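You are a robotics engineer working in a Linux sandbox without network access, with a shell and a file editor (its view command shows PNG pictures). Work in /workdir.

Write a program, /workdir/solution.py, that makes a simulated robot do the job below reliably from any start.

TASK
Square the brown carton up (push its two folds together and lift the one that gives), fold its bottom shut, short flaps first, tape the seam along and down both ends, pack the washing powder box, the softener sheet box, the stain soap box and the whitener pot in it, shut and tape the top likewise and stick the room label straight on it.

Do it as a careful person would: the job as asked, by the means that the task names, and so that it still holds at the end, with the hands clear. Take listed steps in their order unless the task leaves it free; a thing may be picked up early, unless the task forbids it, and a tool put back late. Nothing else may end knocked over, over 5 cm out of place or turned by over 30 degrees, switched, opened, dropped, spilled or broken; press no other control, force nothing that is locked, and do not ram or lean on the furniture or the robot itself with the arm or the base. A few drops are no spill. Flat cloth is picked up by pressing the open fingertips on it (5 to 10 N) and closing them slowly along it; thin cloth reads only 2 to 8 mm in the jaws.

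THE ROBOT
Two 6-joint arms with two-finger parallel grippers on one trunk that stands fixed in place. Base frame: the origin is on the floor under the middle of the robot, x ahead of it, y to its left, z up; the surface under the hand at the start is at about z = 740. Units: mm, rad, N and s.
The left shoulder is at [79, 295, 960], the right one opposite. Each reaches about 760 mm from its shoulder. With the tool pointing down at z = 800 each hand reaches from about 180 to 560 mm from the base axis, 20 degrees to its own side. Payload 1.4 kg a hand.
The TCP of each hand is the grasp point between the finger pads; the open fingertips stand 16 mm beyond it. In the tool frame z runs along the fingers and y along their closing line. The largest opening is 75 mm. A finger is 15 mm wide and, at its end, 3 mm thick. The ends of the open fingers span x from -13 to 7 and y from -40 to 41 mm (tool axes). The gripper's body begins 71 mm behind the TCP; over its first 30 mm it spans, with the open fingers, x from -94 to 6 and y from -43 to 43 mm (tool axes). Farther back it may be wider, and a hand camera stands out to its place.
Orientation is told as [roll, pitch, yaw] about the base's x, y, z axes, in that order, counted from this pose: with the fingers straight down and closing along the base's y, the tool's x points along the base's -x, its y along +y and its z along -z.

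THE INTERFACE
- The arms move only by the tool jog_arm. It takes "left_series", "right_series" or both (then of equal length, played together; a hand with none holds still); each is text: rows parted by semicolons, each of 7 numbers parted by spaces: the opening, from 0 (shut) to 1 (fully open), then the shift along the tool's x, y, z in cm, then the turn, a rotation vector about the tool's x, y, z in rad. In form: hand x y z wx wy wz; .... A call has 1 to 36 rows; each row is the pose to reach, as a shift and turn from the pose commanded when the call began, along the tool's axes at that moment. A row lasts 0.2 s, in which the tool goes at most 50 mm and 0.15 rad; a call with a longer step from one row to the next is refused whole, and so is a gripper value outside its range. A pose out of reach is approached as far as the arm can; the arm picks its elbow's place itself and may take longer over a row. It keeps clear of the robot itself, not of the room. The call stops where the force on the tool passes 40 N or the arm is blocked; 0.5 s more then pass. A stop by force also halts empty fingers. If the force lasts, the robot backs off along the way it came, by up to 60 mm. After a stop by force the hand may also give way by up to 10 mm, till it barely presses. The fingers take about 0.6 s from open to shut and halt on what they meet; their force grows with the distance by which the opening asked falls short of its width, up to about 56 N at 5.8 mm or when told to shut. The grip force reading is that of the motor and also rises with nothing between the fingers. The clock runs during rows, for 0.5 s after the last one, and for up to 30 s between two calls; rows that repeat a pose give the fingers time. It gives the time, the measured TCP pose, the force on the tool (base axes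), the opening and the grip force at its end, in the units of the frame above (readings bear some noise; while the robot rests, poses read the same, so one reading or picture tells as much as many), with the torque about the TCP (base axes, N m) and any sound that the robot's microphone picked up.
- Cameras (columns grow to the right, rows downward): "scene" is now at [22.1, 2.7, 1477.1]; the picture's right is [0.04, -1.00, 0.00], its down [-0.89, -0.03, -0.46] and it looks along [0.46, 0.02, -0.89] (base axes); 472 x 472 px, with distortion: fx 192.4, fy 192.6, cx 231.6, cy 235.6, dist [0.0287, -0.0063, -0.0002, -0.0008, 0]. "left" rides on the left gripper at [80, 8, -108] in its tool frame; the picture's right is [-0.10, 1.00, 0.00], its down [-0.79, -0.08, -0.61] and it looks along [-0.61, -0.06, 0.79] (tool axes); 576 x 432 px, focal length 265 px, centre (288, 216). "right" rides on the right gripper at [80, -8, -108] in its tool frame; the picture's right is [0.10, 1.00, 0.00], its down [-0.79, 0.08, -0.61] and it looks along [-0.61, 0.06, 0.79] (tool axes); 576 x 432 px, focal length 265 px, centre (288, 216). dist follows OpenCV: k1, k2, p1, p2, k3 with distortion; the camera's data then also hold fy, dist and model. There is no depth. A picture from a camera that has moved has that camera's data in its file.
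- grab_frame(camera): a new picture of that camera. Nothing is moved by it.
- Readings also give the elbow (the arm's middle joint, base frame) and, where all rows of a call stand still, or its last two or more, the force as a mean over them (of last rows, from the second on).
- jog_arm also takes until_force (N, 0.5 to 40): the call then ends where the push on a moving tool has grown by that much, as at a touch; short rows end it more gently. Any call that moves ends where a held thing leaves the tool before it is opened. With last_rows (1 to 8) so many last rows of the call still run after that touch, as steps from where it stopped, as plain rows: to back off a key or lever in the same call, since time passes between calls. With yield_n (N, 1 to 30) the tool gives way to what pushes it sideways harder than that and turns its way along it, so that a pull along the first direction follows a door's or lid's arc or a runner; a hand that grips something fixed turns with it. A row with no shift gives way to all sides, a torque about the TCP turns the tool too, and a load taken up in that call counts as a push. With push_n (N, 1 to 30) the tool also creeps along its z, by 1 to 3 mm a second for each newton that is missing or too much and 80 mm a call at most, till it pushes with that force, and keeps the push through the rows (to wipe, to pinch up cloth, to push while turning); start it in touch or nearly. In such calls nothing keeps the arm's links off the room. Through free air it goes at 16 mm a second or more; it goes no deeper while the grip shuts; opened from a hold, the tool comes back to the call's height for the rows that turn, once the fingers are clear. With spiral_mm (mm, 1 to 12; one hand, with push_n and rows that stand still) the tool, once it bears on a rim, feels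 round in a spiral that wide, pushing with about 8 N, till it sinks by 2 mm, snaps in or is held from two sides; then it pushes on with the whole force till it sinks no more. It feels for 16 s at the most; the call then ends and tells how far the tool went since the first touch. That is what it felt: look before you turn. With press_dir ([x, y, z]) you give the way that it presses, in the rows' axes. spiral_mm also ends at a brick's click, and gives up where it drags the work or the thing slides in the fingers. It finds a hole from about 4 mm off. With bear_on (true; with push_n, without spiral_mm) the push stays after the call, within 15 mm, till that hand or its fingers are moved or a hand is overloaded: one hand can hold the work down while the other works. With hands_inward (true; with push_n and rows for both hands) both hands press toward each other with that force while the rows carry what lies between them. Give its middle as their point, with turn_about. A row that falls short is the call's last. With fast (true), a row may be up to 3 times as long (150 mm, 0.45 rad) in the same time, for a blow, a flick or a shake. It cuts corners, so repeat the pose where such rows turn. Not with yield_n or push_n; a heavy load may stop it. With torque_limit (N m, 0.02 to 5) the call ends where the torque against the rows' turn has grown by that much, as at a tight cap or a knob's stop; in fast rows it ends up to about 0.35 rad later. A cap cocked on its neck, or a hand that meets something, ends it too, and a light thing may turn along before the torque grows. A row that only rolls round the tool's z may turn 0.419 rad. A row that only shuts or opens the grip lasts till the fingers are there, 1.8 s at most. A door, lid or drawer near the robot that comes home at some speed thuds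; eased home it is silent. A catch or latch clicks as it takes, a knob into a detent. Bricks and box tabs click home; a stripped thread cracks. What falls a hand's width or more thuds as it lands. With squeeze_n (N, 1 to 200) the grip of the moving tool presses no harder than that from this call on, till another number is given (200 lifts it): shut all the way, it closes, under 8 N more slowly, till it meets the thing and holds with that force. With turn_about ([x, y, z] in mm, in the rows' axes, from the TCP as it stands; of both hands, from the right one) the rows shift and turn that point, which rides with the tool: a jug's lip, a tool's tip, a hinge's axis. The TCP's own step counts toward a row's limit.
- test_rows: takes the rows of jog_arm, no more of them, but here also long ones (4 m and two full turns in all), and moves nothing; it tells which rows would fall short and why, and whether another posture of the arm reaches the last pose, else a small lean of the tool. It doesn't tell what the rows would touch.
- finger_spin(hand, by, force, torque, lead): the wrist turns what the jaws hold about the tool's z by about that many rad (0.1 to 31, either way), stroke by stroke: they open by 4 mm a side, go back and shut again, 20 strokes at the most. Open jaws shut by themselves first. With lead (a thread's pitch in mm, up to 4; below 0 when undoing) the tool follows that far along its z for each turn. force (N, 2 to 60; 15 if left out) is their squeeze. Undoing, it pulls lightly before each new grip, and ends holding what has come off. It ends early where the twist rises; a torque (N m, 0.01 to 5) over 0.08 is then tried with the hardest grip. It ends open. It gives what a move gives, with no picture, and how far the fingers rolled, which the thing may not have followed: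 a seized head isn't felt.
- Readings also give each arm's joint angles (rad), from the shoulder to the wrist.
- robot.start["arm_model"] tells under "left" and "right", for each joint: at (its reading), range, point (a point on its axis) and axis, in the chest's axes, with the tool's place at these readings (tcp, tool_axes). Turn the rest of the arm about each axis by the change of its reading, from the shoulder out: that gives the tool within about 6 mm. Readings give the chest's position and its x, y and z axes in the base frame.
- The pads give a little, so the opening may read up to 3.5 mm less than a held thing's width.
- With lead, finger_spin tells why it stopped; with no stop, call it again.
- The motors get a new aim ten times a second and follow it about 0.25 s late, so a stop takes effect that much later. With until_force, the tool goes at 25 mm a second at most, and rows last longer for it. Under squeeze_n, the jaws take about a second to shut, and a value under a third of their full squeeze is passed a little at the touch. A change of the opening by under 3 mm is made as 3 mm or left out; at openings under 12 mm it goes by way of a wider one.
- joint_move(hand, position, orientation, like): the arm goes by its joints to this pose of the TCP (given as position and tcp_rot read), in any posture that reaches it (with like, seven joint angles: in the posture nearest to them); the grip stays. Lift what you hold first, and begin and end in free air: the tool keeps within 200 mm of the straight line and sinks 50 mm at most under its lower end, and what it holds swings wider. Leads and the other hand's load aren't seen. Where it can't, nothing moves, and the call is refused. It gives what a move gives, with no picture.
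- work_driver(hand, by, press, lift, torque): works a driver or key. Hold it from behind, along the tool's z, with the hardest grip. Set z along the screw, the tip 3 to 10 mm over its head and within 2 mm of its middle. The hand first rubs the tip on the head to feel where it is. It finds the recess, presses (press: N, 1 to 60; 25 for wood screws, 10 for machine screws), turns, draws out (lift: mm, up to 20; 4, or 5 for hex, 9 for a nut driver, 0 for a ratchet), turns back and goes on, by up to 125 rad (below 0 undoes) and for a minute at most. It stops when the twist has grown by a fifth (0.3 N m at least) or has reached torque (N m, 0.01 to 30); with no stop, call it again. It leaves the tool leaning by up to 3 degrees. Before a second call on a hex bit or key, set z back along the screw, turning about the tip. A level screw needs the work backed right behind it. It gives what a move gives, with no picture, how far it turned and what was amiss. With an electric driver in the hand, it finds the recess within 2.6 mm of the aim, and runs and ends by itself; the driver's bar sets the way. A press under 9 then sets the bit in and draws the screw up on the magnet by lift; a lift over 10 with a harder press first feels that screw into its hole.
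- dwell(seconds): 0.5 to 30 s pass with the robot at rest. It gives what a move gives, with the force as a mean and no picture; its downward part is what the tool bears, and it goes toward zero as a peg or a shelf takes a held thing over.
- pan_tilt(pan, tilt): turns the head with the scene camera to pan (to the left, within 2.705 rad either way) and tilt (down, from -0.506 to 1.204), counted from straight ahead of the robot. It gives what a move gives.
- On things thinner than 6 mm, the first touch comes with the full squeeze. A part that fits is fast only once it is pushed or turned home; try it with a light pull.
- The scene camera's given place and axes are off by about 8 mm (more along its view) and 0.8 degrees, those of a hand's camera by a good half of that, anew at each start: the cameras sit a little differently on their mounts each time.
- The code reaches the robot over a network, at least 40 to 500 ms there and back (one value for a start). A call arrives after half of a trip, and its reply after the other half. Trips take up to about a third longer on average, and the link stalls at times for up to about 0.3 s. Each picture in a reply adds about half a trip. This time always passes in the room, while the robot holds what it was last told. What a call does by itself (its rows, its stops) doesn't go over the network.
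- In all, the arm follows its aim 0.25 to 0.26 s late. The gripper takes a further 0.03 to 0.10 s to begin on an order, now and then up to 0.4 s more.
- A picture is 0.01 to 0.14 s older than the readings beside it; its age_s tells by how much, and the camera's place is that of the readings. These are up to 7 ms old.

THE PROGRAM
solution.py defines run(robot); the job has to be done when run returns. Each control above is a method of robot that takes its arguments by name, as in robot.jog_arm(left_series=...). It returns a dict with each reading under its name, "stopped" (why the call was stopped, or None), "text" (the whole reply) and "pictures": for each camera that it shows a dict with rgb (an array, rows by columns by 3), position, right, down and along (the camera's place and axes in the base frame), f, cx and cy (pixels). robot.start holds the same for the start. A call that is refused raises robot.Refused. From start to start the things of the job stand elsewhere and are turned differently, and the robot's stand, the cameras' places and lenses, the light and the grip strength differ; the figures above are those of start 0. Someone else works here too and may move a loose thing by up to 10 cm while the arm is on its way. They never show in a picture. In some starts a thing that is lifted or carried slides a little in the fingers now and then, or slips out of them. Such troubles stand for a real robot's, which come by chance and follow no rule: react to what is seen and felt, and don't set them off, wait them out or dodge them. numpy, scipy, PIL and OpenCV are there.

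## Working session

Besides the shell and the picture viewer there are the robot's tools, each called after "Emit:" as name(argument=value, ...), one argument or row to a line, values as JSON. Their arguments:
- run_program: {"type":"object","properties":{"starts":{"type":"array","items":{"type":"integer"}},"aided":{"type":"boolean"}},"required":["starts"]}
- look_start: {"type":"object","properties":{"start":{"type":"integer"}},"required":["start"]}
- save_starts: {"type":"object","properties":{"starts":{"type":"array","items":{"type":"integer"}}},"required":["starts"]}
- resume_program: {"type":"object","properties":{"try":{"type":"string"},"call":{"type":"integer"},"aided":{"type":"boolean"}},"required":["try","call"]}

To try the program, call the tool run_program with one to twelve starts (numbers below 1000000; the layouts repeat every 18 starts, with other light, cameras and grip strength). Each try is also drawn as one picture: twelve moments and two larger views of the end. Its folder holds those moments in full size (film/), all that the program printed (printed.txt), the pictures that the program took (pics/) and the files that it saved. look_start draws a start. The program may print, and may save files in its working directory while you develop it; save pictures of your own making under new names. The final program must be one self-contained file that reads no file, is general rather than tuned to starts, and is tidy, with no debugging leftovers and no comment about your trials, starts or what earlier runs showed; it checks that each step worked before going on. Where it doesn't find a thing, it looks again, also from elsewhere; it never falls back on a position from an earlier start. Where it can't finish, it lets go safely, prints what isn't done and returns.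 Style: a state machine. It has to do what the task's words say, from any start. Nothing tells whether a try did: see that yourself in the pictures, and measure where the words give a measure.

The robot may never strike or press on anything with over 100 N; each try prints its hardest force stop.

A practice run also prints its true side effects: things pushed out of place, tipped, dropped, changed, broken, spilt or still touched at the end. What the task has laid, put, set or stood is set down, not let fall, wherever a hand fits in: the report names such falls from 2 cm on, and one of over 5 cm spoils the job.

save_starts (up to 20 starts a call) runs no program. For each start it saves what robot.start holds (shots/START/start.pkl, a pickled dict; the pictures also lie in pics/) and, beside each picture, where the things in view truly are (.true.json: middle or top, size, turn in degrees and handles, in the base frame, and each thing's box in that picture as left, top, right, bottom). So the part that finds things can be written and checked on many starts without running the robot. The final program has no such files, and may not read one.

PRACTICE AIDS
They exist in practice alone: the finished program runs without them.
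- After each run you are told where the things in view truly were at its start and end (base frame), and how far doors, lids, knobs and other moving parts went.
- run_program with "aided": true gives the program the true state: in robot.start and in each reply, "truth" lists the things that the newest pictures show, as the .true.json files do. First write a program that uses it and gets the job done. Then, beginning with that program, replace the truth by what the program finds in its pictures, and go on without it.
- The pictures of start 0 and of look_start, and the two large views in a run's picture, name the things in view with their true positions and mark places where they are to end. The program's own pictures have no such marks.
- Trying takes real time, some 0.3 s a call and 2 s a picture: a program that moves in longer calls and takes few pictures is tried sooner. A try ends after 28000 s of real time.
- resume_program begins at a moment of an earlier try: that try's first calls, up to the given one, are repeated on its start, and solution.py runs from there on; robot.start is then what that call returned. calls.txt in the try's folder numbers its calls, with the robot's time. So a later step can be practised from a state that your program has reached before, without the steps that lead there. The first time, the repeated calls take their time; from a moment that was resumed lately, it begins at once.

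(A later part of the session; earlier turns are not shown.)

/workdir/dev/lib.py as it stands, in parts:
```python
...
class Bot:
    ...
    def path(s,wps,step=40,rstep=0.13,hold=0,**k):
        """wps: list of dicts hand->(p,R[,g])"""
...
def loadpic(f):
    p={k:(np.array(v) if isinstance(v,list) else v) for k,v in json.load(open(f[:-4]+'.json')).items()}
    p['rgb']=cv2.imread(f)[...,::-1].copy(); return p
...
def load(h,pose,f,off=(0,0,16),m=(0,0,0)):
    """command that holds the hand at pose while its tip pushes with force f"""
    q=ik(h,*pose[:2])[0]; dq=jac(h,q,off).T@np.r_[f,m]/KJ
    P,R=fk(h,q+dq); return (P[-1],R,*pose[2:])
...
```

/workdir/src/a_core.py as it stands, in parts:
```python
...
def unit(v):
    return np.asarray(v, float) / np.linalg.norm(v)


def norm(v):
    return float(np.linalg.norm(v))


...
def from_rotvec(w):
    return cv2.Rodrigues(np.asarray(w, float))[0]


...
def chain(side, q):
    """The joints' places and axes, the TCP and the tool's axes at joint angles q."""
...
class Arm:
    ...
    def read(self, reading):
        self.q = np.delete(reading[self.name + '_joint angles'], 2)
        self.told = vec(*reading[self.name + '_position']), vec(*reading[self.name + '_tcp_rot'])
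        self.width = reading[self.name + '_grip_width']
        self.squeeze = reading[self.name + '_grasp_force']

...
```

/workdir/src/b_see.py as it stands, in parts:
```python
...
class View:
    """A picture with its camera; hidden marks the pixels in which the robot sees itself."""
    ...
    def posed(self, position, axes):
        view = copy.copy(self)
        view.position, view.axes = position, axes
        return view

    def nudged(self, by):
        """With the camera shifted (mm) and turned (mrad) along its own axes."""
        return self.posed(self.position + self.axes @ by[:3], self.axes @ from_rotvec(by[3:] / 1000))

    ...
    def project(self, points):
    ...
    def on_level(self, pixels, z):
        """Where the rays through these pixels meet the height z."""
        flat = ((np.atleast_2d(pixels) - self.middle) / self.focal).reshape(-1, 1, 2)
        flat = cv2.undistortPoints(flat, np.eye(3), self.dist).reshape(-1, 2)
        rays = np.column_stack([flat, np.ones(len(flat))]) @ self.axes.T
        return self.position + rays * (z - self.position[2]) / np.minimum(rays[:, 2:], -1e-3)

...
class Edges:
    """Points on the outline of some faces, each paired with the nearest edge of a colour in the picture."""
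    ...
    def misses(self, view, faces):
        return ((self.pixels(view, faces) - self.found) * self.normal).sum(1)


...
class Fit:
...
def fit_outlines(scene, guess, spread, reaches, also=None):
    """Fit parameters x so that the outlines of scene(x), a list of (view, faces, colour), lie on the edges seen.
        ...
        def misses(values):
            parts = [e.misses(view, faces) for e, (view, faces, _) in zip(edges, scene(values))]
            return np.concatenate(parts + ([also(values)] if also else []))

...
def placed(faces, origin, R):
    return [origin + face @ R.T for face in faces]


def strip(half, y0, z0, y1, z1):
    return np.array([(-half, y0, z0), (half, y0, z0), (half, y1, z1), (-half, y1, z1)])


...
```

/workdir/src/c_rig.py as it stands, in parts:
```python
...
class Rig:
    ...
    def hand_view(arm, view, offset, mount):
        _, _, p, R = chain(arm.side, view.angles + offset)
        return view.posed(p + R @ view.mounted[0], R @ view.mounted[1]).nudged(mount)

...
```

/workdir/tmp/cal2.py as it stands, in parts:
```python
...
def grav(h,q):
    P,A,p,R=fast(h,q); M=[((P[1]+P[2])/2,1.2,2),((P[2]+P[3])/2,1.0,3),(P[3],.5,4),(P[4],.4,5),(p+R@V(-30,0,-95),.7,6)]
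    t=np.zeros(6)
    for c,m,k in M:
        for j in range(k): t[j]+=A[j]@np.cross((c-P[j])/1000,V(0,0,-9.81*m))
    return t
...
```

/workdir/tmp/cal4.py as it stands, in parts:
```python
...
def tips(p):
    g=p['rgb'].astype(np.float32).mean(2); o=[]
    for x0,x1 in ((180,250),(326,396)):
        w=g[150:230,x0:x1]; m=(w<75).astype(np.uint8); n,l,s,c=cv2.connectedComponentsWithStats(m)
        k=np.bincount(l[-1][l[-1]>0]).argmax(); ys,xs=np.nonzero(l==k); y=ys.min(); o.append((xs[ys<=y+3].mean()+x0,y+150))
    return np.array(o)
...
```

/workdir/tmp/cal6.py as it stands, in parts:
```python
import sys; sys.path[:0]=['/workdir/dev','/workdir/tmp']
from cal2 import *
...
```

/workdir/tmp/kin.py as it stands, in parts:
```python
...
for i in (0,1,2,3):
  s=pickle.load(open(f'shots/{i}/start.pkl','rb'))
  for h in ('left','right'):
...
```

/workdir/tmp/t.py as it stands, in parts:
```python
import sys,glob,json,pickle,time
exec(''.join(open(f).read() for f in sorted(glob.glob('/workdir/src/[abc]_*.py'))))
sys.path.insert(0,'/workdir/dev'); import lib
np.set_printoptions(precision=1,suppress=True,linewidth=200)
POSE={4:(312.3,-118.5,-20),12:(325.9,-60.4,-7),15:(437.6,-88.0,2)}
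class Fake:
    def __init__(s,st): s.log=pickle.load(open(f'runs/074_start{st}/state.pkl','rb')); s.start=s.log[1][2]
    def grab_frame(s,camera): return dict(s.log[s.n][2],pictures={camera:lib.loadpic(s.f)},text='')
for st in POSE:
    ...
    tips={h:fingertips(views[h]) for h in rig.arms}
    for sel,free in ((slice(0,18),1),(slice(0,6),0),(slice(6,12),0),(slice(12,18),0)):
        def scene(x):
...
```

View /workdir/tmp/m.png

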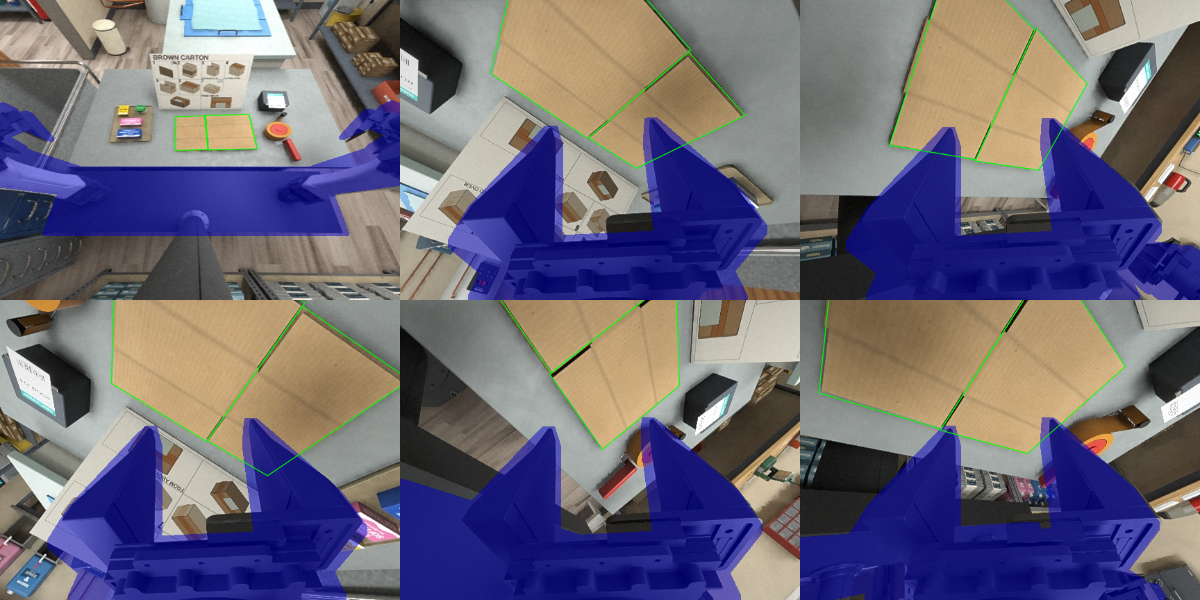

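```bash
cd /workdir; python - <<'E'
s=open('tmp/t.py').read()
a=s.index("    for sel,free in"); 
s=s[:a]+'''    from cal2 import grav
    for h in rig.arms:
        for v in views[h]: v.tau=grav(h,v.angles)
    o=[]
    for mode in ('none','tilt','scale','flex','base','links','twist'):
        def hv(a,v,x,k):
            off=x[9+12*k:15+12*k]/1000; e=x[33+6*k:39+6*k]; m=x[15+12*k:21+12*k]
            if mode=='scale': off=off+e*(v.angles-vec(0,.3,1.5,1.5,1.57,0))/1000*5
            if mode=='flex': off=off+e*v.tau/1000*vec(1,.5,.5,8,8,8)
            w=rig.hand_view(a,v,off,m)
            if mode=='tilt': e=x[33:39]; Q=from_rotvec(e[3:]*vec(1,1,0)/300); c=vec(0,0,740); w=w.posed(c+Q@(w.position-c)+e[2]*UP,Q@w.axes)
            if mode=='base': Q=from_rotvec(e[3:]*vec(1,1,0)/300); c=vec(60,300*a.side,920); w=w.posed(c+Q@(w.position-c)+e[:3],Q@w.axes)
            P,A,_,_=chain(a.side,v.angles)
            if mode=='links': w=w.posed(w.position+sum(e[i]*unit(P[i+1]-P[i]) for i in range(4))+e[4]*A[1]+e[5]*unit(np.cross(A[3],P[4]-P[3])),w.axes)
            if mode=='twist':
                for i in (4,3,2,1,0):
                    ax=unit(np.cross(A[i],A[i+1])) if i in (0,3,4) else unit(P[i+1]-P[i]); Q=from_rotvec(ax*e[i]/300); w=w.posed(P[i+1]+Q@(w.position-P[i+1]),Q@w.axes)
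            return w
        def scene(x):
            faces=placed([strip(119.5,182,7.5,36,12.5),strip(123.5,36,12.5,-183.5,12.5)],vec(x[0],x[1],TABLE),rz(x[2]))
            o=[(views['scene'][0].nudged(x[3:9]),faces,CARD_FACE)]
            for k,(h,a) in enumerate(rig.arms.items()): o+=[(hv(a,v,x,k),faces,CARD_FACE) for v in views[h]]
            return o
        def also(x):
            o=[]
            for k,(h,a) in enumerate(rig.arms.items()):
                v=views[h][0]; o.append((v.posed(*v.mounted).nudged(x[15+12*k:21+12*k]).project(np.array([(4.3,-39.1,16),(4.3,39.1,16)]))-tips[h]).ravel())
            return np.tile(np.concatenate(o),12)
        g=np.r_[np.array(POSE[st]),np.zeros(42)]
        f=fit_outlines(scene,g,np.r_[20,20,5,4,4,6,8,8,8,([25]*6+[2.5,2.5,4,5,5,5])*2,[3]*12],(40,30,20,12,8,5,3,3,3),also); x=f.x
        r=np.concatenate([Edges(*i,3).misses(*i[:2]) for i in scene(x)])
        print(st,mode,f.matched,'med %.2f'%np.median(abs(r)),'pose',x[:3]-POSE[st],x[33:] if mode!='none' else '',abs(also(x)).max().round(1))
'''
open('tmp/t2.py','w').write(s.replace("sys.path.insert(0,'/workdir/dev')","sys.path[:0]=['/workdir/dev','/workdir/tmp']"))
E
python tmp/t2.py
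```

```text
4 none 1705 med 0.36 pose [-1.5  7.   1.6]  2.3
4 tilt 1729 med 0.33 pose [-2.4  8.   2. ] [ 0.   0.  -0.4  1.1 -3.8  0.   0.   0.   0.   0.   0.   0. ] 1.9
4 scale 1772 med 0.37 pose [-0.4  8.   1.5] [ 1.4 -0.8 -1.5 -2.4 -0.1 -0.2 -0.8 -1.2 -3.1 -6.3 -0.   0.1] 0.7
4 flex 1673 med 0.35 pose [-0.7  8.9  1.8] [ 0.   1.2  0.5  1.   0.9  1.4  0.   0.9  2.5  0.8 -1.6  1.8] 2.4
4 base 1773 med 0.25 pose [-3.2  5.7  1.4] [ 1.6 -0.4  1.9  1.7 -3.3  0.  -1.9  1.2 -1.5 -2.2 -4.9  0. ] 1.9
4 links 1793 med 0.24 pose [-4.3  6.2  1.4] [ 0.8 -3.3  0.2 -4.1 -4.4 -0.6 -1.5 -1.8  0.9 -6.4  3.5  2.9] 1.3
4 twist 1738 med 0.34 pose [-2.9  4.9  1.4] [-1.4  1.   1.9 -3.8  1.4  0.   0.6 -1.1  1.1 -1.1 -0.9  0. ] 0.7
12 none 1916 med 0.36 pose [-9.   2.4 -0. ]  2.5
12 tilt 2029 med 0.34 pose [-10.2   2.5   0.1] [ 0.   0.  -4.8  0.2 -4.2  0.   0.   0.   0.   0.   0.   0. ] 2.1
12 scale 1965 med 0.34 pose [-9.6  2.5 -0. ] [ 0.1 -0.8 -0.8 -0.5  0.2  0.3  0.9 -0.6 -0.8 -0.6  0.4  0.1] 3.2
12 flex 1972 med 0.35 pose [-8.8  1.9 -0. ] [ 0.   0.1  4.3 -0.3 -0.7 -3.1  0.   0.8  3.2  0.2  0.2 -3.9] 2.8
12 base 1995 med 0.24 pose [-8.1  2.2  0.2] [-0.6 -0.4 -2.3 -0.1 -5.4  0.   0.2 -0.2 -3.7 -0.4 -3.1  0. ] 1.8
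12 links 1953 med 0.34 pose [-11.    4.8   0.5] [-1.1 -1.8 -0.  -1.2 -5.4  2.1  1.9 -3.1 -1.7 -3.4  1.9 -2. ] 2.0
12 twist 1990 med 0.33 pose [-9.2  2.2  0.1] [ 3.  -1.4  1.4 -5.4  1.2  0.   2.4  0.3 -1.8 -1.9  1.6  0. ] 1.7
15 none 2047 med 0.34 pose [ 5.8 -0.2  0.3]  3.9
15 tilt 2118 med 0.24 pose [ 3.5 -0.1  0.3] [ 0.   0.  -1.3 -0.3 -3.8  0.   0.   0.   0.   0.   0.   0. ] 3.4
15 scale 2077 med 0.20 pose [ 4.2 -0.6  0.3] [-0.4 -0.9 -0.9 -0.2 -0.5  0.2  1.5  0.5 -1.  -1.7  1.6  0.1] 3.8
15 flex 2072 med 0.21 pose [ 4.2 -0.8  0.2] [ 0.   0.4  1.3 -0.2 -0.3 -2.2  0.   2.3 -1.3  1.  -1.4 -0.6] 4.1
15 base 2171 med 0.21 pose [2.  0.3 0.3] [-1.5  3.  -2.6 -0.8 -5.1  0.  -2.8 -1.9  0.8  0.7 -4.2  0. ] 3.5
15 links 2139 med 0.21 pose [1.1 0.8 0.6] [ 0.1 -1.9 -2.4  0.2 -3.3  0.7 -1.8 -2.8 -1.4 -5.4  0.3 -0.4] 4.1
15 twist 2012 med 0.29 pose [ 5.2 -0.   0.4] [ 2.2 -0.3 -0.3 -2.5  1.3  0.  -2.   1.1 -1.6 -1.2  2.9  0. ] 2.8
```

```bash
cd /workdir; cat > tmp/t3.py <<'E'
import sys,glob,json,pickle,time
exec(''.join(open(f).read() for f in sorted(glob.glob('/workdir/src/[abc]_*.py'))))
sys.path.insert(0,'/workdir/dev'); import lib
np.set_printoptions(precision=1,suppress=True,linewidth=200)
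for st,e,P in ((4,(1.3,-3.7,-3.4,11.2,5.7,0),[(243,203),(392,197),(234,81),(408,80)]),(12,(0,-2.9,-7.8,9.5,.5,5.7),[(802-566,191),(937-566,197),(801-566,75),(959-566,80)]),(15,(2.1,-8,5.7,21.8,5.4,2.1),[(1355-1132,206),(1474-1132,206),(1345-1132,102),(1487-1132,102)])):
    v=View(lib.loadpic(f'runs/074_start{st}/pics/005_scene.png')).nudged(np.array(e)); P=np.array(P)/1.2-.1
    a,b=v.on_level(P[:2],740); w=norm(a-b)
    z=min(range(760,1300,2),key=lambda z:abs(norm(np.diff(v.on_level(P[2:],z),axis=0))-w)); c,d=v.on_level(P[2:],z)
    print(st,a,b,round(w),c,d,'lean',np.degrees(np.arctan2((c+d-a-b)[0]/2,z-740)))
ims=[]
for i in range(18):
    v=View(pickle.load(open(f'shots/{i}/start.pkl','rb'))['pictures']['scene'])
    X,Y=np.meshgrid(np.arange(760,480,-2.5),np.arange(400,-560,-2.5),indexing='ij'); uv=v.project(np.column_stack([X.ravel(),Y.ravel(),np.full(X.size,740)])).astype(np.float32)
    im=cv2.remap(v.rgb[...,::-1].astype(np.uint8),uv[:,0].reshape(X.shape),uv[:,1].reshape(X.shape),cv2.INTER_CUBIC)
    for x in (550,600,650,700):
        for y in range(-500,400,100): cv2.circle(im,(int((400-y)/2.5),int((760-x)/2.5)),1,(0,0,255) if y else (0,255,0),-1)
    cv2.putText(im,str(i),(4,20),0,.7,(0,255,255),2); ims.append(im)
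cv2.imwrite('tmp/m.png',np.vstack([np.hstack(ims[i:i+3]) for i in range(0,18,3)]))
E
python tmp/t3.py
```

```text
4 [573.7 100.1 740. ] [ 595.7 -357.9  740. ] 459 [796.3 109.2 954. ] [ 800.4 -349.1  954. ] lean 44.957483908322104
12 [627.5 132.7 740. ] [ 599.9 -299.7  740. ] 433 [838.4 113.7 958. ] [ 812.5 -318.3  958. ] lean 44.169381425297416
15 [629.7 193.5 740. ] [ 629.3 -243.2  740. ] 437 [829.5 191.4 972. ] [ 830.7 -245.7  972. ] lean 40.8512961924931
```

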